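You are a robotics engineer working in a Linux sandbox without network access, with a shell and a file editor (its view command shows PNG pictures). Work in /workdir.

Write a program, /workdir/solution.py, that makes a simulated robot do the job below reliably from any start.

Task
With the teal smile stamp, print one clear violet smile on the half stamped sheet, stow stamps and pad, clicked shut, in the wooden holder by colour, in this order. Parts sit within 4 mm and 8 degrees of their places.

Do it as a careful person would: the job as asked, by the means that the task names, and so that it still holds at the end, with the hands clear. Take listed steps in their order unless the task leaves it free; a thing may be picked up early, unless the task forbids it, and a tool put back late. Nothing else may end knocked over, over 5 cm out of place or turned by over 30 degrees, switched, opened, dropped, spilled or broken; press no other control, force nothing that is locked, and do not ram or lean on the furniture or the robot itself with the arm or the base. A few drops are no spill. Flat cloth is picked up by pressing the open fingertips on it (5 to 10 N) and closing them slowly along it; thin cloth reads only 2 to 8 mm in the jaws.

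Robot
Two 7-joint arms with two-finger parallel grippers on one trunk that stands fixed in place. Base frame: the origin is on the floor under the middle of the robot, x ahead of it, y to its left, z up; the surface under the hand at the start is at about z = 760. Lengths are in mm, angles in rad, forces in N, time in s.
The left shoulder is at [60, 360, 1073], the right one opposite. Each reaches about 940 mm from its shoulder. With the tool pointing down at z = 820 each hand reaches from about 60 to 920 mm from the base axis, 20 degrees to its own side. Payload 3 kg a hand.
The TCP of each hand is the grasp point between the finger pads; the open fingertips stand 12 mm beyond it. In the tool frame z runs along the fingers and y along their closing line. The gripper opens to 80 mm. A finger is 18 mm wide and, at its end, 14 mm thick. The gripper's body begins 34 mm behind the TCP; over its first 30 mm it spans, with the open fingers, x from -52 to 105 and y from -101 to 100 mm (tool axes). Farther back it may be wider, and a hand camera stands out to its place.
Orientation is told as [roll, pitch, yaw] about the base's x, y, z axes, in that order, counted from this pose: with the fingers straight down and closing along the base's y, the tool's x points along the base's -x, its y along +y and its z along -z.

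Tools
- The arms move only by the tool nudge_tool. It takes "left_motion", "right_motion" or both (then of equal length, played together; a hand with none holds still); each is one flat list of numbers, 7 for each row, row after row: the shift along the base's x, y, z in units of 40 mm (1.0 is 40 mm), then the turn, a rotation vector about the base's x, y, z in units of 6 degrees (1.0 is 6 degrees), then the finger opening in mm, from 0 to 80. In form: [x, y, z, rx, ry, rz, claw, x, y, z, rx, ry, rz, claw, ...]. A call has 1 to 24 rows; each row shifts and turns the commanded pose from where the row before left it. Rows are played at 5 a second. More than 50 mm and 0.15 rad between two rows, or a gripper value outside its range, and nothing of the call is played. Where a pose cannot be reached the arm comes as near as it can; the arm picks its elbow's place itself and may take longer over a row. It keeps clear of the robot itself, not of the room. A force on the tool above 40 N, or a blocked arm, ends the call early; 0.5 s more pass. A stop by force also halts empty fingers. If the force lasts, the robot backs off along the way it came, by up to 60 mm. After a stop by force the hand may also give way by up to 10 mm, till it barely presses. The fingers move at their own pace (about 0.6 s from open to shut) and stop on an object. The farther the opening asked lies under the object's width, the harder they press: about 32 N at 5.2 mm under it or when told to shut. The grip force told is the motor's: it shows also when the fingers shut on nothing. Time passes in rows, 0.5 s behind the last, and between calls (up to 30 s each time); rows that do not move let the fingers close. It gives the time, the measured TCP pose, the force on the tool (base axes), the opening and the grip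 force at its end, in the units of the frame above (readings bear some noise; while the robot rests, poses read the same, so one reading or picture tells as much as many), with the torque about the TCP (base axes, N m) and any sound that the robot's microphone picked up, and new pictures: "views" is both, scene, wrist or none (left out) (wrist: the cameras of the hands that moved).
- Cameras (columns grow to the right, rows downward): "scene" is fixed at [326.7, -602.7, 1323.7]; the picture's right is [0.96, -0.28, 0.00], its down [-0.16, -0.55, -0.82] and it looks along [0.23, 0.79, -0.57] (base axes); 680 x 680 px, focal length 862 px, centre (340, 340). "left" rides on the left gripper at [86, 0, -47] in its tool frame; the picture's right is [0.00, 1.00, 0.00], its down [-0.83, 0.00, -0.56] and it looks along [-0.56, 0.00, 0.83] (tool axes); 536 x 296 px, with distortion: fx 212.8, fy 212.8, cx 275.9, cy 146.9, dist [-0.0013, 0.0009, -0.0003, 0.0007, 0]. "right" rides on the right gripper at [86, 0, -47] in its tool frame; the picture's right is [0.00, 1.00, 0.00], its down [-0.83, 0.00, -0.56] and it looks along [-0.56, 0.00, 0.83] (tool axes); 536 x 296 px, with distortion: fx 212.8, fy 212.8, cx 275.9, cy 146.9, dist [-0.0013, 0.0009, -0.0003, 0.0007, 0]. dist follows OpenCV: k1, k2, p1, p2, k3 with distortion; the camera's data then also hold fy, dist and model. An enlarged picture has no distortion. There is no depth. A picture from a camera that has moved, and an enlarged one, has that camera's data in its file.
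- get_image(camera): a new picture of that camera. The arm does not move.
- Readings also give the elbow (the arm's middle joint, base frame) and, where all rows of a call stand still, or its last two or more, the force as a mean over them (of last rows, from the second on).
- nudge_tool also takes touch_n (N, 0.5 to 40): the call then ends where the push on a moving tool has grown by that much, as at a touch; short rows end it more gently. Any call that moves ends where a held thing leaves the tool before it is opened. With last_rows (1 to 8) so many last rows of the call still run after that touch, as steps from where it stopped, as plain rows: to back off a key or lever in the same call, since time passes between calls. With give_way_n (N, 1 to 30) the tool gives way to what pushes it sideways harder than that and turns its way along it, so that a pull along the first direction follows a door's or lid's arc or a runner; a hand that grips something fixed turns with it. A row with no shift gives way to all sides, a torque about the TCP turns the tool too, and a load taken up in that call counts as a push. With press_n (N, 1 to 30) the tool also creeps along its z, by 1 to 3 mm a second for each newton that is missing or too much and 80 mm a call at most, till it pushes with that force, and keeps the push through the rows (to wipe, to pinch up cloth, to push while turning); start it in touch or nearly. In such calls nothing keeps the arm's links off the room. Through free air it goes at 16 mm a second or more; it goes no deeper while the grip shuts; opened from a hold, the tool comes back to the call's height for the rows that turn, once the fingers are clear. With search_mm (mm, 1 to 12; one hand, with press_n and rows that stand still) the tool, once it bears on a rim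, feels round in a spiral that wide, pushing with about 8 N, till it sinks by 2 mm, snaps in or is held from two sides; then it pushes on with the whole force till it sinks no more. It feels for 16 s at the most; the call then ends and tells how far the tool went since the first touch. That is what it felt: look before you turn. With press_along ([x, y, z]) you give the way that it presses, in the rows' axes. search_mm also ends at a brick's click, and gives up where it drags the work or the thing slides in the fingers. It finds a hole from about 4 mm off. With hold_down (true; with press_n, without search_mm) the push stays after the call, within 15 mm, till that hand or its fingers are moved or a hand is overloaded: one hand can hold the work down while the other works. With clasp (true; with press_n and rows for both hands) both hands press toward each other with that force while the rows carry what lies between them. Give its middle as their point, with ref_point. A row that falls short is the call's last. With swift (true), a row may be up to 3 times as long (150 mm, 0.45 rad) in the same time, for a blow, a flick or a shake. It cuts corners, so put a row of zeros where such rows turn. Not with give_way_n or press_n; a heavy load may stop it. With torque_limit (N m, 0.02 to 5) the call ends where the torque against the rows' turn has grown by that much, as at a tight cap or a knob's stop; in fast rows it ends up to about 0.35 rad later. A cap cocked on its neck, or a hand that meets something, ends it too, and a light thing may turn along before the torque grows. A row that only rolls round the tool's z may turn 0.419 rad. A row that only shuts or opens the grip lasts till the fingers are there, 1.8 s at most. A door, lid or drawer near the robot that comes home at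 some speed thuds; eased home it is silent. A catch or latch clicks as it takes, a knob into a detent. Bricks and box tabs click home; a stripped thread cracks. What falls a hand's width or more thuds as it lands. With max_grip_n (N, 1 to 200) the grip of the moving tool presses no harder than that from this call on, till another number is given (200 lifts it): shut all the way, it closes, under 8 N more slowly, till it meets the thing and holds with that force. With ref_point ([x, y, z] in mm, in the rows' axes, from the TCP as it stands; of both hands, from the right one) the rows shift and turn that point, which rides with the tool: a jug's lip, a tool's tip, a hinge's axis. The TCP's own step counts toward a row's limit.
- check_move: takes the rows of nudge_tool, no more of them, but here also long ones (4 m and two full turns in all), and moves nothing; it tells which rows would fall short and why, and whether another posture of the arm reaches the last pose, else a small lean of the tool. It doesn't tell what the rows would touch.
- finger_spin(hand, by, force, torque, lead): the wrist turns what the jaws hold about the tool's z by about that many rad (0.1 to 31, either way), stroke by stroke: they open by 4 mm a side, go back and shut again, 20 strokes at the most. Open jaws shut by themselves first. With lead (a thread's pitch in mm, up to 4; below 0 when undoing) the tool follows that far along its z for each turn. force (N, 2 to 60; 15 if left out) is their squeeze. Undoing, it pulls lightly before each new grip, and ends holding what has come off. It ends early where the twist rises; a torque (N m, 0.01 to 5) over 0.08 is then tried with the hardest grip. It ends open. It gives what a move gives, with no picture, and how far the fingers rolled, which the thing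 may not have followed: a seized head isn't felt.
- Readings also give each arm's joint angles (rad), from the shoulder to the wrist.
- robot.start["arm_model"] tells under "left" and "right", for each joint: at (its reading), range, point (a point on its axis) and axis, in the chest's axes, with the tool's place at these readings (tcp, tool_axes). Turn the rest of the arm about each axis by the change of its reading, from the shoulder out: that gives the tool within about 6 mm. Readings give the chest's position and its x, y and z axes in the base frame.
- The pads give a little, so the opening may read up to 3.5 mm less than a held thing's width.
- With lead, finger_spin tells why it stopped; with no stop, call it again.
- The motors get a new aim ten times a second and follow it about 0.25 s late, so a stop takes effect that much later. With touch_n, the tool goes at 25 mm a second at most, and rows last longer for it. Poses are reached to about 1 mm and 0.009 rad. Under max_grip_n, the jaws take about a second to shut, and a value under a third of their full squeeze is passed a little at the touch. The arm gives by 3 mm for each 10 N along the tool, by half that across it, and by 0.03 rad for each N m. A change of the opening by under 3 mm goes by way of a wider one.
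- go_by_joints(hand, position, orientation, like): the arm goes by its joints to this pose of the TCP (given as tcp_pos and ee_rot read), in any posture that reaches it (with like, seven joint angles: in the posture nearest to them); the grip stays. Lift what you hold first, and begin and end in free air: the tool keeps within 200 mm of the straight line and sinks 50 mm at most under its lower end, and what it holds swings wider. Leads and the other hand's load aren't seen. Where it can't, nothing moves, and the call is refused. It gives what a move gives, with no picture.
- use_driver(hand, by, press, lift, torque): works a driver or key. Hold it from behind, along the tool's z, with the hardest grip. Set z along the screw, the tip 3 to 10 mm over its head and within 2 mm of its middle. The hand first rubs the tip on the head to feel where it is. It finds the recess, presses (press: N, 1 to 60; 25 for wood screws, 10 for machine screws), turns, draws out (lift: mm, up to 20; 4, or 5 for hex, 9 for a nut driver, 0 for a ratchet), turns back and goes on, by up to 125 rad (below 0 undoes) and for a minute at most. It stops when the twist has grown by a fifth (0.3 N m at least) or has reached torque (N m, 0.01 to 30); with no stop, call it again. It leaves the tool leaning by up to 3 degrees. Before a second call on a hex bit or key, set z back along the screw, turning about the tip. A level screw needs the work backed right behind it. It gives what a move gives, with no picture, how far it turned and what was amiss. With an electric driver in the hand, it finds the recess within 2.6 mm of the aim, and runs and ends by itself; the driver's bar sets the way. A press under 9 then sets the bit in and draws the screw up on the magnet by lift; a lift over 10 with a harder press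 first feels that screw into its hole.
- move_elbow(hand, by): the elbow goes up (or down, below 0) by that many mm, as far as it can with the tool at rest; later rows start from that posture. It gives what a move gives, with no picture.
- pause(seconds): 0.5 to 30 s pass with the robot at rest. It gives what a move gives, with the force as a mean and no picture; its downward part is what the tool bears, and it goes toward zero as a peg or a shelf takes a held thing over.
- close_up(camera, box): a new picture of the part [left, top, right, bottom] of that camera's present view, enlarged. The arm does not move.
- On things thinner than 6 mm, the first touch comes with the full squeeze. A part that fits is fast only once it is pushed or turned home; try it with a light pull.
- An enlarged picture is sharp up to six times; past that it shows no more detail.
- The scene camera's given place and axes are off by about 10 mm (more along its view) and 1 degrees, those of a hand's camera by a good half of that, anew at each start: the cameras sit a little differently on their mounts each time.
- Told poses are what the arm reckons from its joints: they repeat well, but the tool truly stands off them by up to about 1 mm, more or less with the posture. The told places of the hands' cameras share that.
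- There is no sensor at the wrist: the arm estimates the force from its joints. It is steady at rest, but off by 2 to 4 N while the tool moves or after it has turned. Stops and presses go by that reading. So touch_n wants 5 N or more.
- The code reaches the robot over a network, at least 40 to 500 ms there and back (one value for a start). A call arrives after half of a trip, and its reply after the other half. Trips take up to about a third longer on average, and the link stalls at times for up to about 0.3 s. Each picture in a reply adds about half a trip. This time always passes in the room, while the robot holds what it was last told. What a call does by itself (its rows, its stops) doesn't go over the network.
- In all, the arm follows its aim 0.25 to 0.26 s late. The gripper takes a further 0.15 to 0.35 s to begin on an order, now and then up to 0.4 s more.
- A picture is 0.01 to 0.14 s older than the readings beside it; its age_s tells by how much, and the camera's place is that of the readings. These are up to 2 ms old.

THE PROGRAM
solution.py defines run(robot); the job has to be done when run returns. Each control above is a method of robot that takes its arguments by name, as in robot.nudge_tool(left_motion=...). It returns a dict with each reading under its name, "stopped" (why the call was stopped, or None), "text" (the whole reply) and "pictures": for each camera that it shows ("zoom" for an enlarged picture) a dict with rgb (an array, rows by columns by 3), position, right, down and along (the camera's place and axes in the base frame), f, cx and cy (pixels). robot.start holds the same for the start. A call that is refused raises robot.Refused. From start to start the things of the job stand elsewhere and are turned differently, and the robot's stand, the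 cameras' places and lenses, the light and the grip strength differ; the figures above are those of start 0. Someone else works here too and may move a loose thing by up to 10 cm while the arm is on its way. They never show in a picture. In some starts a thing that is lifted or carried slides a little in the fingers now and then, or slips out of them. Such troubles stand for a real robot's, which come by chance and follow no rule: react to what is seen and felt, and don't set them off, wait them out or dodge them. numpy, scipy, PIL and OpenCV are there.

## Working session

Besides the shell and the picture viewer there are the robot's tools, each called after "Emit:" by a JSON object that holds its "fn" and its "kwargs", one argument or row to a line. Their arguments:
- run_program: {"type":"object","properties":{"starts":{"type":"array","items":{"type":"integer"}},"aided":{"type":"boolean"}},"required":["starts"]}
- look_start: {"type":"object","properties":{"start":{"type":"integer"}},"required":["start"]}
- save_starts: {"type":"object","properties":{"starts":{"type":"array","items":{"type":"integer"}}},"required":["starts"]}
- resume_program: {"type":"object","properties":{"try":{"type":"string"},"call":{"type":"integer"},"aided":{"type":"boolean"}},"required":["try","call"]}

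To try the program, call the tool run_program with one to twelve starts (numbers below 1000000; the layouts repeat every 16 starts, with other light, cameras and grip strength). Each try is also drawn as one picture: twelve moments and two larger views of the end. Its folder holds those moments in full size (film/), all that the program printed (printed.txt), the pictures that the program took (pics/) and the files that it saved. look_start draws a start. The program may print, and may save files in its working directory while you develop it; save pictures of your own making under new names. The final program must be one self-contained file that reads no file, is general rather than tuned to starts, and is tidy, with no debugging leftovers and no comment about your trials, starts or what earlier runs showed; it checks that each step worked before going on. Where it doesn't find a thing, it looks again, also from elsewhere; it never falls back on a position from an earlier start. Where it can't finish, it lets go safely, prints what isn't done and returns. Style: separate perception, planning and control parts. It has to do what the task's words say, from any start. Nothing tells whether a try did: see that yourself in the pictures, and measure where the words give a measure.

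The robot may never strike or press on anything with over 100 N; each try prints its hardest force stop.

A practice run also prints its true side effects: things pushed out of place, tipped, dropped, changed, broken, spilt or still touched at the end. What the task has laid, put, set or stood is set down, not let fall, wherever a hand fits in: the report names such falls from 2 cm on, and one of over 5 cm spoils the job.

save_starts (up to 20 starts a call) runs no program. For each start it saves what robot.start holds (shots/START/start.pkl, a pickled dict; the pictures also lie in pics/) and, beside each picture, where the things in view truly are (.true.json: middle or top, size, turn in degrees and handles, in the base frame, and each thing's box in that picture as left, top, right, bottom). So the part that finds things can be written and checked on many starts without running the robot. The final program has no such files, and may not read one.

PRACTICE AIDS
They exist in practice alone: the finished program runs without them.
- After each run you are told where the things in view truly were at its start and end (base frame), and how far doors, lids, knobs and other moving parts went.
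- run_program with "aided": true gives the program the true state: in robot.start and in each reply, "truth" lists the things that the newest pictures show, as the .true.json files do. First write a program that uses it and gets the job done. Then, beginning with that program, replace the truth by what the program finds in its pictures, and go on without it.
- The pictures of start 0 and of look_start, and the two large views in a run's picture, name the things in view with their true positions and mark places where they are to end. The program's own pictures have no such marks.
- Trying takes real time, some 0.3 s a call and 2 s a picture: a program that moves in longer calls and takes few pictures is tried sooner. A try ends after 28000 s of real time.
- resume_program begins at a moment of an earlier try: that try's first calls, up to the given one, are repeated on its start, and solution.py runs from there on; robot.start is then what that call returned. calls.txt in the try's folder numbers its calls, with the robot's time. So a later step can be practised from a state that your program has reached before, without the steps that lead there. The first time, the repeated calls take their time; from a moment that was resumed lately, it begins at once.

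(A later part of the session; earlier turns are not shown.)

```bash
cd /workdir && cat mk.sh && wc -l src/*.py ex/dbg.py && cat runs/015_start0/out.txt && cat src/00_head.py src/10_solids.py src/15_parts.py
```

```text
#!/bin/bash
cat src/*.py $1 > solution.py && python3 -c "import solution"
   84 src/00_head.py
  134 src/10_solids.py
   68 src/15_parts.py
  202 src/20_view.py
  168 src/25_things.py
   93 src/30_chain.py
  236 src/35_plan.py
  168 src/40_control.py
  391 src/50_job.py
   47 ex/dbg.py
 1591 total
0    mount [86.0, 3.3, -45.4] [-34.2, 0.1, 89.5] 0.98
0    mount [81.6, 5.2, -48.8] [-34.1, -0.6, 89.1] 0.97
0    corner ([440.2, 349.7, 760.0], [0.0, -0.0, 0.4])
0 find the things: there is no clear way for the left arm
0 find the things: there is no clear way for the left arm
0 find the things: there is no clear way for the left arm
0 find the things: there is no clear way for the left arm
0 not done: find the things
0 cpu 2
"""Print a violet smile with the teal stamp, shut stamps and pad, and stow them in the holder.

The file has five parts: geometry, perception, planning, control and the job itself.
Lengths are in mm and angles in rad, unless a name or a comment says degrees.
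"""
import itertools
from collections import namedtuple
from functools import partial

import cv2
import numpy as np
from scipy.spatial.transform import Rotation

# ======================================================================================
# Geometry
# ======================================================================================

UP = np.array([0.0, 0.0, 1.0])
FINGERS_DOWN = np.diag([-1.0, 1.0, -1.0])


def unit(v):
    return v / np.maximum(np.linalg.norm(v, axis=-1, keepdims=True), 1e-9)


def turn(rotvec):
    return Rotation.from_rotvec(rotvec).as_matrix()


def turn_between(first, second):
    """The rotation vector, in base axes, that takes the first orientation to the second."""
    return Rotation.from_matrix(second @ np.swapaxes(first, -1, -2)).as_rotvec()


def wrap(angle, period=2 * np.pi):
    return (angle + period / 2) % period - period / 2


def tool_axes(yaw, lean):
    """Axes of a tool that faces along yaw; with lean > 0 its fingers point away from its camera."""
    return turn([0, 0, yaw]) @ turn([0, -lean, 0]) @ FINGERS_DOWN


class Pose:
    """A rigid placement: origin p and axes R."""

    def __init__(self, p=(0, 0, 0), R=None):
        self.p = np.array(p, float)
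        self.R = np.eye(3) if R is None else np.array(R, float)

    @staticmethod
    def flat(x, y, z, yaw=0.0):
        return Pose([x, y, z], turn([0, 0, yaw]))

    def __matmul__(self, other):
        return Pose(self.p + self.R @ other.p, self.R @ other.R)

    def __call__(self, points):
        return np.asarray(points, float) @ self.R.T + self.p

    def inverse(self):
        return Pose(-self.R.T @ self.p, self.R.T)

    def shifted(self, shift):
        return Pose(self.p + shift, self.R)

    def raised(self, height):
        return self.shifted(height * UP)

    def at_height(self, z):
        return self.raised(z - self.p[2])

    @property
    def yaw(self):
        return np.arctan2(self.R[1, 0], self.R[0, 0])

    @property
    def tilt(self):
        return np.arccos(np.clip(self.R[2, 2], -1, 1))


def grid(xs, ys, zs):
    return np.stack(np.meshgrid(xs, ys, zs, indexing="ij"), -1).reshape(-1, 3).astype(float)


# ======================================================================================
# Perception: shapes
# ======================================================================================


def segment(start, end, spacing):
    """Points along a straight edge, and the edge's direction at each."""
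    start, end = np.array(start, float), np.array(end, float)
    count = max(1, int(np.linalg.norm(end - start) / spacing))
    points = start + np.outer((np.arange(count) + 0.5) / count, end - start)
    return points, np.tile(unit(end - start), (count, 1))


def stacked(pairs):
    return tuple(np.vstack(part) for part in zip(*pairs))


def corner_distance(beyond):
    """Distance from a box, given how far a point lies beyond its faces; below 0 inside."""
    return np.linalg.norm(np.maximum(beyond, 0), axis=-1) + np.minimum(beyond.max(-1), 0)


class Block:
    """A box with rounded edges; with crisp_top its top face stands out from its sides."""

    def __init__(self, x, y, z, rounding=0.0, crisp_top=False):
        self.low, self.high = np.sort(np.array([x, y, z], float), axis=1).T
        self.rounding = rounding
        self.hull = grid(*zip(self.low, self.high))
        centre, half = (self.low + self.high) / 2, (self.high - self.low) / 2 - rounding
        edges = []
        for axis, first, second in itertools.product(range(3), (-1, 1), (-1, 1)):
            along, a, b = np.roll(np.eye(3), -axis, 0) * [[1], [first], [second]]
            points, ways = segment(centre + (a + b - along) * half, centre + (a + b + along) * half, 2.5)
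            edges.append((points, ways, np.tile(a, (len(points), 1)), np.tile(b, (len(points), 1))))
        self.points, self.ways, self.face_a, self.face_b = stacked(edges)
        self.crisp = crisp_top & (self.face_a[:, 2] + self.face_b[:, 2] > 0)

    def edges(self, eye):
        sight = eye - self.points
        sees_a, sees_b = (sight * self.face_a).sum(1) > 0, (sight * self.face_b).sum(1) > 0
        corner = unit(self.face_a + self.face_b)
        out = unit(np.cross(sight, self.ways))
        out = np.where((sees_a & sees_b)[:, None], corner, out * np.sign((out * corner).sum(1))[:, None])
        keep = (sees_a != sees_b) | (self.crisp & sees_a & sees_b)
        return (self.points + self.rounding * out)[keep], self.ways[keep]

    def contains(self, points):
        inset = 0.05 + 0.5 * self.rounding
        return ((points > self.low + inset) & (points < self.high - inset)).all(-1)

    def gap(self, points):
        return corner_distance(np.maximum(self.low - points, points - self.high))


class Round:
    """A body of revolution. Its profile of (radius, z) runs up the outside, then down the inside."""

    def __init__(self, outside, inside, centre=(0, 0), rims=()):
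        self.outside, self.inside = np.array(outside, float), np.array(inside, float)
        self.centre = np.array([*centre, 0.0])
        corners = np.vstack([[0, self.outside[0, 1]], self.outside, self.inside])
        self.corners, self.rims = corners[1:-1], np.array(rims, float).reshape(-1, 2)
        self.starts, self.runs = corners[:-1], np.diff(corners, axis=0)
        self.normals = unit(self.runs[:, ::-1] * [1, -1])
        self.angles = np.linspace(0, 2 * np.pi, 48, endpoint=False)
        self.hull = np.vstack([self._circle(r, z, self.angles[::4])[0] for r, z in self.outside])

    def _circle(self, radius, z, angles):
        out = np.stack([np.cos(angles), np.sin(angles), 0 * angles], 1)
        return self.centre + radius * out + z * UP, np.cross(UP, out)

    def edges(self, eye):
        eye = eye - self.centre
        far, bearing = max(np.hypot(*eye[:2]), 1e-3), np.arctan2(eye[1], eye[0])
        level = self.normals[:, 1] * eye[2] - (self.normals * self.starts).sum(1)
        swing = self.normals[:, 0] * far
        faces = level[:, None] + swing[:, None] * np.cos(self.angles - bearing) > 0
        found = [self._circle(r, z, self.angles) for r, z in self.rims]
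        for (r, z), below, above in zip(self.corners, faces[:-1], faces[1:]):
            if not (np.abs(self.rims - [r, z]).sum(1) < 0.5).any():
                found.append(self._circle(r, z, self.angles[below != above]))
        for start, run, a, b in zip(self.starts, self.runs, level, swing):
            if abs(a) < abs(b):
                limb = bearing + np.arccos(-a / b) * np.array([-1, 1])
                ends = zip(self._circle(*start, limb)[0], self._circle(*(start + run), limb)[0])
                found += [segment(low, high, 1.2) for low, high in ends]
        return stacked(found)

    def contains(self, points):
        radius, z = np.linalg.norm((points - self.centre)[..., :2], axis=-1), points[..., 2]
        outer = np.interp(z, self.outside[:, 1], self.outside[:, 0], left=0, right=0)
        inner = np.interp(z, self.inside[::-1, 1], self.inside[::-1, 0], left=-1)
        return (radius < outer - 0.15) & (radius > inner + 0.15)

    def gap(self, points):
        radius, z = np.linalg.norm((points - self.centre)[..., :2], axis=-1), points[..., 2]
        radii, heights = self.outside.T
        beyond = [radius - np.interp(z, heights, radii), np.maximum(heights[0] - z, z - heights[-1])]
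        return corner_distance(np.stack(beyond, -1))


class Shape:
    """A thing as a set of solids; its origin lies in the middle of its underside."""

    RAY_STEPS = np.array([0.5, 1, 1.6, 2.3, 3, 4, 5, 6.5, 8, 10, 12, 15, 19, 24, 30])

    def __init__(self, *solids, outline_only=False):
        self.solids = solids
        self.hull = np.vstack([solid.hull for solid in solids])
        self.height = self.hull[:, 2].max()
        self.radius = np.linalg.norm(self.hull, axis=1).max()
        self.steps = np.r_[self.RAY_STEPS, -self.RAY_STEPS] if outline_only else self.RAY_STEPS

    def edges(self, eye):
        """Points and directions of the edges that can be seen from eye."""
        points, ways = stacked(solid.edges(eye) for solid in self.solids)
        rays = points + self.steps[:, None, None] * unit(eye - points)
        seen = ~np.any([solid.contains(rays) for solid in self.solids], axis=(0, 1))
        return points[seen], ways[seen]

    def gap(self, points):
        return np.min([solid.gap(points) for solid in self.solids], axis=0)


class Lines:
    """Straight edges that show from every place they are looked at."""

    def __init__(self, lines, spacing):
        self.points, self.ways = stacked(segment(*line, spacing) for line in lines)

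    def edges(self, eye):
        return self.points, self.ways


def both_ways(half):
    return -half, half


def stamp_body(lift=0.0):
    radii = [9.5, 9.5, 10.3, 12.7, 12.82, 12.85, 12.47, 11.91, 11.24, 10.32, 9.47, 8.63, 7.77, 6.7]
    heights = np.array([0, 2, 2.1, 5, 6.5, 8, 9.5, 11, 13, 16, 20, 25, 32, 39.8]) + lift
    top = heights[-1]
    return Round(list(zip(radii, heights)), [(5.45, top), (5.45, top - 1.8), (0, top - 1.8)],
                 rims=[(6.7, top), (5.45, top)])


def cover_body():
    return Round([(12.75, 0), (12.75, 5.6)], [(11.3, 5.6), (11.3, 1.7), (0, 1.7)], rims=[(12.75, 5.6), (11.3, 5.6)])


def lid_blocks(y=0.0, z=0.0):
    tabs = [Block((47 * end, 49.5 * end), (y - 28.2, y + 23.6), (z, z + 9.7)) for end in (-1, 1)]
    return [Block(both_ways(47.15), (y - 29.65, y + 29.65), (z + 4, z + 11.25), crisp_top=True), *tabs]


def pad_blocks():
    y = LID_SEAT.p[1]
    return [Block(both_ways(47.45), both_ways(31.85), (0, 6.15), 1),
            Block(both_ways(44.9), (y - 27.4, y + 27.4), (3, 9.45), 1),
            Block(both_ways(43.2), (y - 25.3, y + 25.3), (5, FELT_TOP))]


def holder_solids():
    solids = [Block(both_ways(75), both_ways(70), (0, BOARD_TOP))]
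    for ring in RINGS.values():
        solids.append(Round([(19.2, BOARD_TOP), (19.2, 27.6)], [(14.05, 27.6), (14.05, BOARD_TOP)],
                            ring.p[:2], rims=[(14.05, 27.6)]))
    x = FRAME.p[0]
    for side in (-1, 1):
        solids.append(Block((x + 33.6 * side, x + 38.6 * side), both_ways(55.7), (BOARD_TOP, 25.3)))
        solids += [Block((x + 38.4 * side, x + 16.2 * side), (50.7 * end, 55.7 * end), (BOARD_TOP, 25.3))
                   for end in (-1, 1)]
    return solids


def finger_lines(opening):
    """The edges of the open fingers that a hand's camera sees, in the tool frame."""
    one = np.array([((8.74, 1, -4.88), (8.74, 7, -4.88)), ((-8.76, 1, -4.8), (-8.76, 7, -4.8)),
                    ((3, -0.1, -4.66), (7.5, -0.1, -4.66)), ((-3, -0.03, -4.56), (-7.5, -0.03, -4.56)),
                    ((8.4, 9.41, -4), (8.4, 9.41, 8)), ((8.4, 14.29, -4), (8.4, 14.24, 8)),
                    ((8.9, 16, -6.1), (8.9, 21.76, -15.1)), ((9, 8.22, -6), (9, 13.9, -15)),
                    ((-9.6, 8.67, -6.1), (-9.7, 11.5, -11.17)), ((7.4, 1, 11.45), (7.4, 8, 11.45))])
    one = one + [0, opening / 2, 0]
    return Lines(np.vstack([one + [0.16, 0.1, 0.1], one * [1, -1, 1] + [-0.22, 0.1, 0.1]]), 0.7)


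TABLE_TOP, TABLE_DEPTH = 760.0, 540.0
COLOURS = ("teal", "pink", "cream")
BOARD_TOP, FELT_TOP, COVER_FLOOR = 19.8, 11.4, 2.0
RINGS = {colour: Pose([46.3, y, BOARD_TOP]) for colour, y in zip(COLOURS, (-45.75, 0, 45.75))}
FRAME = Pose.flat(-33.9, 0, BOARD_TOP, np.pi / 2)
LID_SEAT = Pose([0, 2.3, 4.0])

STAMP, COVER = Shape(stamp_body()), Shape(cover_body())
SHUT_STAMP = Shape(cover_body(), stamp_body(COVER_FLOOR))
LID, PAD = Shape(*lid_blocks()), Shape(*pad_blocks(), outline_only=True)
SHUT_PAD = Shape(pad_blocks()[0], *lid_blocks(*LID_SEAT.p[1:]))
HOLDER = Shape(*holder_solids())
SHEET = Shape(Block(both_ways(148.5), both_ways(105), (-0.1, 0.1)))
TABLE_CORNER = Lines([((0, 0, 0), (0, -450, 0)), ((0, 0, 0), (350, 0, 0))], 4)
```

```bash
cd /workdir && cat src/20_view.py src/25_things.py
```

```text
# ======================================================================================
# Perception: pictures and the fitting of shapes to them
# ======================================================================================

Fit = namedtuple("Fit", "pose support seen")

# For each paint: its range of redness, of blueness, and its least brightness against the picture's median.
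PAINTS = {"teal": ((-9, -0.24), (-0.6, 0.6), 0.1), "pink": ((0.12, 1.3), (-0.33, 0.4), 0.15),
          "cream": ((-0.13, 0.11), (-0.33, 0.2), 0.35), "violet": ((0.12, 9), (0.42, 9), 0.08),
          "white": ((-0.13, 0.15), (-0.04, 0.42), 0.7), "paper": ((-0.13, 0.5), (-0.04, 1.2), 0.45),
          "wood": ((-0.2, 0.15), (-9, -0.2), 0.5)}


def camera_pose(picture):
    """The pose that a picture tells for its camera."""
    axes = np.array([picture["right"], picture["down"], picture["along"]]).T
    return Pose(picture["position"], Rotation.from_matrix(axes).as_matrix())


class View:
    """A picture without distortion, with the pose of its camera (x right, y down, z along)."""

    def __init__(self, picture, pose):
        self.pose, self.f = pose, picture["f"]
        self.centre = np.array([picture["cx"], picture["cy"]]) - 0.5
        self.rgb = np.ascontiguousarray(picture["rgb"], np.uint8)
        if picture.get("dist") is not None:
            ideal = np.array([[self.f, 0, self.centre[0]], [0, self.f, self.centre[1]], [0, 0, 1]])
            real = ideal.copy()
            real[1, 1] = picture["fy"]
            self.rgb = cv2.undistort(self.rgb, real, np.array(picture["dist"], float), None, ideal)
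        self.size = np.array(self.rgb.shape[1::-1])
        level = max(float(np.median(self.rgb)), 10.0)
        self.tones = cv2.GaussianBlur(self.rgb.astype(np.float32) / level, (0, 0), 0.8)
        self.free = np.ones(self.rgb.shape[:2], np.uint8)
        self.free[:3] = self.free[-3:] = self.free[:, :3] = self.free[:, -3:] = 0
        self._edge_maps, self._paints = {}, {}

    def project(self, points):
        local = (np.asarray(points) - self.pose.p) @ self.pose.R
        return local[..., :2] / np.maximum(local[..., 2:], 1.0) * self.f + self.centre

    def onto(self, pixels, z):
        """Where the rays through these pixels meet the level z."""
        flat = (np.asarray(pixels, float) - self.centre) / self.f
        rays = np.concatenate([flat, np.ones_like(flat[..., :1])], -1) @ self.pose.R.T
        return self.pose.p + rays * (z - self.pose.p[2]) / np.minimum(rays[..., 2:], -1e-3)

    def scale(self, point):
        """Pixels for each mm at this point."""
        return self.f / max((point - self.pose.p) @ self.pose.R[:, 2], 20.0)

    def outline(self, points):
        return cv2.convexHull(np.clip(self.project(points), -5000, 5000).round().astype(np.int32))

    def hide(self, points):
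        """Mark the part of the picture that the hull of these points covers as unusable."""
        outline = self.outline(points)
        cv2.fillConvexPoly(self.free, outline, 0)
        cv2.polylines(self.free, [outline], True, 0, 5)

    @staticmethod
    def sample(image, pixels, how=cv2.INTER_LINEAR):
        pixels = np.clip(pixels, -9, 9999).astype(np.float32)
        return cv2.remap(image, pixels if pixels.ndim == 3 else pixels[None], None, how)

    def shows(self, points):
        if not len(points):
            return np.zeros(0, bool)
        ahead = (points - self.pose.p) @ self.pose.R[:, 2] > 1
        return ahead & (self.sample(self.free, self.project(points), cv2.INTER_NEAREST).reshape(ahead.shape) > 0)

    def paint(self, name):
        """For each pixel, from 0 to 1: how well it matches this paint."""
        if name not in self._paints:
            red, green, blue = np.log(np.moveaxis(self.tones, 2, 0) + 0.04)
            blueness = blue - green
            redness = red - green + 0.06 + 0.55 * blueness
            reds, blues, dimmest = PAINTS[name]
            inside = np.min([redness - reds[0], reds[1] - redness, blueness - blues[0], blues[1] - blueness,
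                             self.tones.mean(2) - dimmest], axis=0)
            self._paints[name] = np.clip(0.5 + inside / 0.08, 0, 1).astype(np.float32)
        return self._paints[name]

    def trace(self, shape, pose):
        """The shape's usable edge points in its own frame, their pixels and normals, and their share of all."""
        points, ways = shape.edges(pose.inverse()(self.pose.p))
        keep = self.shows(pose(points))
        pixels = self.project(pose(points[keep]))
        along = unit(self.project(pose(points[keep] + 0.1 * ways[keep])) - pixels)
        return points[keep], pixels, along[:, ::-1] * [1, -1], keep.sum() / max(len(keep), 1)

    def edge_maps(self, shrink):
        """Edge strength from 0 to 1 for eight directions of the normal, in the shrunk picture."""
        if shrink not in self._edge_maps:
            small = cv2.resize(self.tones, None, fx=1 / shrink, fy=1 / shrink, interpolation=cv2.INTER_AREA)
            light = cv2.GaussianBlur(small.mean(2), (0, 0), 2)[..., None] + 0.25
            gx, gy = (cv2.Sobel(small, cv2.CV_32F, *order) / (8 * light) for order in ((1, 0), (0, 1)))
            slopes = [np.linalg.norm(gx * np.cos(a) + gy * np.sin(a), axis=2) for a in np.arange(8) * np.pi / 8]
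            slopes = np.maximum(np.array(slopes) - np.roll(slopes, 4, 0), 0)
            self._edge_maps[shrink] = (slopes ** 2 / (slopes ** 2 + 0.03 ** 2)).astype(np.float32)
        return self._edge_maps[shrink]

    def nearest_edges(self, pixels, normals, reach):
        """For each point: how far along its normal the likeliest edge lies, and that edge's strength."""
        step = 0.5
        offsets = np.arange(-int(reach / step) - 3, int(reach / step) + 4) * step
        lines = pixels[:, None] + offsets[:, None] * normals[:, None]
        aside = (normals[:, ::-1] * [1, -1])[:, None]
        left, middle, right = (self.sample(self.tones, lines + k * aside) for k in (-1.5, 0, 1.5))
        tones = (left + middle + right) / 3
        slope = np.linalg.norm(tones[:, 4:] - tones[:, :-4], axis=2) / 2
        across = np.linalg.norm(right - left, axis=2)[:, 3:-3] / 3
        before, peak, after = slope[:, :-2], slope[:, 1:-1], slope[:, 2:]
        contrast = np.maximum(peak - across, 0) / (tones[:, 3:-3].mean(2) + 0.25)
        strength = contrast ** 2 / (contrast ** 2 + 0.025 ** 2) * ((peak >= before) & (peak > after))
        offsets = offsets[3:-3]
        appeal = strength * np.sqrt(peak) * np.exp(-0.5 * (offsets / reach) ** 2)
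        best = (np.arange(len(pixels)), appeal.argmax(1))
        bend = np.minimum(before[best] - 2 * peak[best] + after[best], -1e-6)
        return offsets[best[1]] + step * np.clip(0.5 * (before[best] - after[best]) / bend, -1, 1), strength[best]


def best_shift(view, shape, pose, reach):
    """The shift in pixels, within reach mm, that lays the shape's edges best on the picture's; and its score."""
    _, pixels, normals, _ = view.trace(shape, pose)
    if len(pixels) < 12:
        return np.zeros(2), 0.0
    scale = view.scale(pose.p)
    shrink = int(np.clip(round(scale / 2.5), 1, 4))
    span = int(reach * scale / shrink) + 1
    maps = np.pad(view.edge_maps(shrink), ((0, 0), (span, span + 2), (span, span + 2)))
    ways = np.round(np.arctan2(normals[:, 1], normals[:, 0]) * 8 / np.pi).astype(int) % 8
    total = np.zeros((2 * span + 1, 2 * span + 1), np.float32)
    for way, (u, v) in zip(ways, np.round((pixels + 0.5) / shrink - 0.5).astype(int)):
        total += maps[way, v:v + 2 * span + 1, u:u + 2 * span + 1]
    row, column = np.unravel_index(total.argmax(), total.shape)
    return (np.array([column, row]) - span) * float(shrink), total.max() / len(pixels)


def slide_to_edges(view, shape, poses, reach):
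    """The best of these poses after each has slid, at its own level, to where it fits best."""
    tried = [(best_shift(view, shape, pose, reach), pose) for pose in poses]
    (shift, _), pose = max(tried, key=lambda entry: entry[0][1])
    middle = pose([0, 0, shape.height / 2])
    return pose.shifted(view.onto(view.project(middle) + shift, middle[2]) - middle)


def fit_shape(views, shape, pose, freedom, reaches=(1.5, 1.0, 0.6, 0.4)):
    """Refine a pose on the pictures' edges. freedom: how far it may be off, along and about x, y, z."""
    prior, freedom = pose, np.array(freedom, float)
    support = seen = 0.0
    for reach in reaches:
        marks = []
        for view in views:
            points, pixels, normals, share = view.trace(shape, pose)
            if len(points) >= 6:
                window = max(reach * view.scale(pose.p), 1.5)
                offset, strength = view.nearest_edges(pixels, normals, window)
                marks.append((view, points, pixels + offset[:, None] * normals, normals, strength, window, share))
        if not marks:
            return Fit(pose, 0.0, 0.0)
        for _ in range(4):
            rows = [np.diag(1 / freedom)]
            misses = [np.r_[prior.p - pose.p, turn_between(pose.R, prior.R)] / freedom]
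            backing = []
            for view, points, targets, normals, strength, window, _ in marks:
                placed = pose(points)
                pixels = view.project(placed)
                miss = ((targets - pixels) * normals).sum(1)
                push = np.stack([((view.project(placed + 0.01 * e) - pixels) * normals).sum(1) for e in np.eye(3)], 1)
                weight = np.sqrt(strength / (1 + (miss / max(0.3 * window, 0.5)) ** 2))
                rows.append(100 * np.hstack([push, np.cross(placed - pose.p, push)]) * weight[:, None])
                misses.append(miss * weight)
                backing.append((strength > 0.3) & (np.abs(miss) < max(0.3 * view.scale(pose.p), 0.8)))
            change = np.linalg.lstsq(np.vstack(rows), np.concatenate(misses), rcond=None)[0]
            pose = Pose(pose.p + change[:3], turn(change[3:]) @ pose.R)
        support, seen = np.concatenate(backing).mean(), max(mark[-1] for mark in marks)
    return Fit(pose, support, seen)


def find_mount(pictures, told, opening):
    """Where a hand's camera truly sits in the tool frame, from close-ups of the two open fingers."""
    fingers = finger_lines(opening)
    views = [View(picture, told) for picture in pictures]
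    fits = []
    for depth in (-9, -3, 3, 9):
        guess = Pose(depth * told.R[:, 2])
        tips, rays = [], []
        for view, side in zip(views, (-1, 1)):
            tips.append(np.array([4, side * (opening / 2 + 7), -2]))
            pixel = view.project(guess(tips[-1])) + best_shift(view, fingers, guess, 16)[0]
            rays.append(np.append((pixel - view.centre) / view.f, 1))
        gap = rays[1] - rays[0]
        middle = told(np.mean(rays, 0) * np.linalg.norm(tips[1] - tips[0]) / np.linalg.norm(gap))
        R = turn(np.arctan2(gap[1], gap[0]) * told.R[:, 2])
        guess = Pose(middle - R @ np.mean(tips, 0), R)
        fits.append(fit_shape(views, fingers, guess, [9, 9, 9, 0.03, 0.03, 0.03], (1.0, 0.7, 0.4, 0.25, 0.2)))
    best = max(fits, key=lambda fit: fit.support)
    return best.pose.inverse() @ told, best.support



# ======================================================================================
# Perception: the things of the job and the search for them
# ======================================================================================

# marks: (paint, points) that show this paint; border: points beside the thing that do not show the first paint;
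# symmetry: the turn about the upright after which it looks nearly the same, 0 for a round thing;
# cue: two sets of points that look alike only when the thing is taken the right way round.
Looks = namedtuple("Looks", "shape marks border symmetry cue", defaults=[None])


def circle(radius, z, count=8):
    angles = np.arange(count) * 2 * np.pi / count
    return np.stack([radius * np.cos(angles), radius * np.sin(angles), np.full(count, z)], 1)


def rectangle(x, y, z, spacing=20):
    corners = [(x, y, z), (-x, y, z), (-x, -y, z), (x, -y, z), (x, y, z)]
    return np.vstack([segment(start, end, spacing)[0] for start, end in zip(corners, corners[1:])])


def stamp_looks(colour, shut=False):
    body = np.vstack([circle(9, 10), circle(3, 22, 3), circle(3, 32, 3)])
    return Looks(SHUT_STAMP if shut else STAMP, [(colour, body)], circle(19, 10), 0)


def cover_looks(colour):
    return Looks(COVER, [(colour, circle(9.5, 4))], circle(18, 4), 0)


LID_LOOKS = Looks(LID, [("white", rectangle(42, 25, 11))], rectangle(51, 33, 11), np.pi,
                  [grid(both_ways(49.5), [y - 1, y, y + 1], [1.2, 2.4]) for y in (-26, -20)])
PAD_LOOKS = Looks(PAD, [("violet", rectangle(42, 27, 7))], rectangle(54, 38, 7), np.pi,
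                  [grid(np.linspace(-38, 38, 30), [y - 0.7, y, y + 0.7], [FELT_TOP]) for y in (25.2, 20.5)])
SHUT_PAD_LOOKS = Looks(SHUT_PAD, [("white", LID_SEAT(rectangle(42, 25, 11)))], LID_SEAT(rectangle(51, 33, 11)), np.pi)
SHEET_LOOKS = Looks(SHEET, [("paper", rectangle(141, 98, 0, 50))], rectangle(156, 112, 0, 50), np.pi)
HOLDER_LOOKS = Looks(HOLDER, [("violet", FRAME(grid(np.linspace(-52, 52, 7), both_ways(36), [4])))]
                     + [(colour, ring(circle(16.6, 6))) for colour, ring in RINGS.items()],
                     FRAME(rectangle(36, 20, 4)), 2 * np.pi)


class Thing:
    """A thing of the job: how it looks and where it was last seen."""

    def __init__(self, name, looks):
        self.name, self.looks, self.pose, self.lost_at = name, looks, None, None

    @property
    def shape(self):
        return self.looks.shape

    def lose(self, place):
        self.pose, self.lost_at = None, np.array([*place[:2], TABLE_TOP])


def level_grid(frame, xs, ys):
    return frame(grid(xs, ys, [0])).reshape(len(xs), len(ys), 3)


def find_corner(view):
    """The table's front corner at the wall (x runs into the table, y into the wall), or None."""
    cells = level_grid(Pose([0, 0, TABLE_TOP]), np.arange(200, 900, 3), np.arange(-700, 900, 3))
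    tone = view.sample(view.paint("wood") * view.tones[..., 1], view.project(cells)) * view.shows(cells)
    if (tone > 0.5).sum() < 500:
        return None
    wood = tone > 0.5 * np.median(tone[tone > 0.5])
    wood = cv2.morphologyEx(wood.astype(np.uint8), cv2.MORPH_OPEN, np.ones((7, 7), np.uint8))
    count, labels, stats, _ = cv2.connectedComponentsWithStats(wood)
    if count < 2:
        return None
    top = cells[labels == 1 + stats[1:, cv2.CC_STAT_AREA].argmax()]
    guesses = []
    for yaw in np.radians(np.arange(-25, 25.1, 0.5)):
        frame = Pose.flat(0, 0, TABLE_TOP, yaw)
        x, y, _ = frame.inverse()(top).T
        front, end = np.percentile(x, 0.3), np.percentile(y, 99.8)
        guesses.append(((x < front + 6).sum() + (y > end - 6).sum(), frame @ Pose([front, end, 0])))
    guess = max(guesses, key=lambda entry: entry[0])[1]
    fit = fit_shape([view], TABLE_CORNER, guess, [9, 9, 0.01, 1e-4, 1e-4, 0.03], (6, 4, 2))
    beyond = (grid([-20], np.arange(-400, 0, 20), [0]), grid(np.arange(0, 400, 20), [20], [0]))
    both_edges = all(view.shows(fit.pose(points)).mean() > 0.35 for points in beyond)
    return fit.pose if both_edges and fit.support > 0.62 else None


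def colour_match(view, looks, pose):
    """From 0 to 1: how well the picture shows the thing's colours where they belong at this pose."""
    shares = []
    for paint, points in looks.marks:
        points = pose(points)[view.shows(pose(points))]
        if len(points):
            shares.append(view.sample(view.paint(paint), view.project(points)).mean())
    return np.mean(shares) if shares else 0.0


def likely_poses(view, looks, corner, rest=Pose(), count=4):
    """The poses on the table, best first, at which the picture shows the thing's colours."""
    cell, rim = 3.0, 66
    xs, ys = np.arange(0, TABLE_DEPTH, cell), np.arange(-900, 0, cell)
    maps = {}

    def share(paint, points):
        total = np.zeros((len(xs), len(ys)), np.float32)
        for i, j, k in np.round(points / cell).astype(int):
            if (paint, k) not in maps:
                cells = level_grid(corner.raised(k * cell), xs, ys)
                maps[paint, k] = np.pad(view.sample(view.paint(paint), view.project(cells)) * view.shows(cells), rim)
            total += maps[paint, k][rim + i:rim + i + len(xs), rim + j:rim + j + len(ys)]
        return total / len(points)

    period = 2 * np.pi if rest.tilt > 0.1 else looks.symmetry
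    turns = [Pose.flat(0, 0, 0, yaw) @ rest for yaw in np.arange(0, max(period, 0.01), 7 / looks.shape.radius)]
    scores = np.array([np.mean([share(paint, pose(points)) for paint, points in looks.marks], 0)
                       - 0.7 * share(looks.marks[0][0], pose(looks.border)) for pose in turns])
    scores = np.array([cv2.blur(score, (3, 3)) for score in scores])
    best, poses = scores.max(0), []
    while len(poses) < count and best.max() > 0.15:
        i, j = np.unravel_index(best.argmax(), best.shape)
        poses.append(corner @ turns[scores[:, i, j].argmax()].shifted([xs[i], ys[j], 0]))
        cv2.circle(best, (int(j), int(i)), int(max(20, 0.5 * looks.shape.radius) / cell), 0, -1)
    return poses


def right_way_round(view, looks, pose):
    """The pose, or the pose turned by half a turn where the picture clearly shows the thing that way round."""
    if looks.cue is None:
        return pose
    ways = [pose, pose @ Pose.flat(0, 0, 0, np.pi)]
    unlike = []
    for way in ways:
        shown = view.shows(way(looks.cue[0])) & view.shows(way(looks.cue[1]))
        if shown.mean() < 0.3:
            return pose
        first, second = (np.log(view.sample(view.tones, view.project(way(points[shown])))[0] + 0.05).mean(0)
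                         for points in looks.cue)
        change = first - second
        unlike.append(np.ptp(change) + 0.3 * abs(change.mean()))
    return ways[int(unlike[0] > 1.6 * unlike[1] + 0.04)]


def ink_map(view, frame, xs, ys):
    """On a grid in this frame: how much bluer than the paper around it each cell is, and whether it is in view."""
    cells = level_grid(frame, xs, ys)
    tones = np.log(view.sample(view.tones, view.project(cells)) + 0.05)
    shown = view.shows(cells)
    blueness = np.where(shown, np.maximum(tones[..., 2] - tones[..., 1], -0.1), 9).astype(np.float32)
    size = int(24 / (xs[1] - xs[0])) | 1
    paper = cv2.morphologyEx(cv2.medianBlur(blueness, 5), cv2.MORPH_OPEN, np.ones((size, size), np.uint8))
    return np.where(shown, blueness - paper, 0), shown


def blank_spots(view, sheet):
    """Places on the sheet, in its own frame and best first, that lie well away from ink and from its edges."""
    xs, ys = np.arange(-144, 145.0), np.arange(-100, 101.0)
    ink, shown = ink_map(view, sheet, xs, ys)
    blank = np.pad((shown & (cv2.blur(ink, (3, 3)) < 0.06)).astype(np.uint8), 1)
    room = cv2.distanceTransform(blank, cv2.DIST_L2, 5)[1:-1, 1:-1]
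    merit = np.where(room > 20, cv2.GaussianBlur(room, (0, 0), 25), 0)[::8, ::8].ravel()
    order = np.argsort(-merit)
    return grid(xs[::8], ys[::8], [0])[order[merit[order] > 0]]


def inked_share(view, spot):
    """The share of a stamp's foot at this spot that shows ink, or None if the spot is not in view."""
    steps = np.arange(-22, 22.1, 0.4)
    ink, shown = ink_map(view, Pose(spot), steps, steps)
    foot = np.hypot(steps[:, None], steps) < 11
    return (ink[foot] > 0.1).mean() if shown[foot].mean() > 0.9 else None
```

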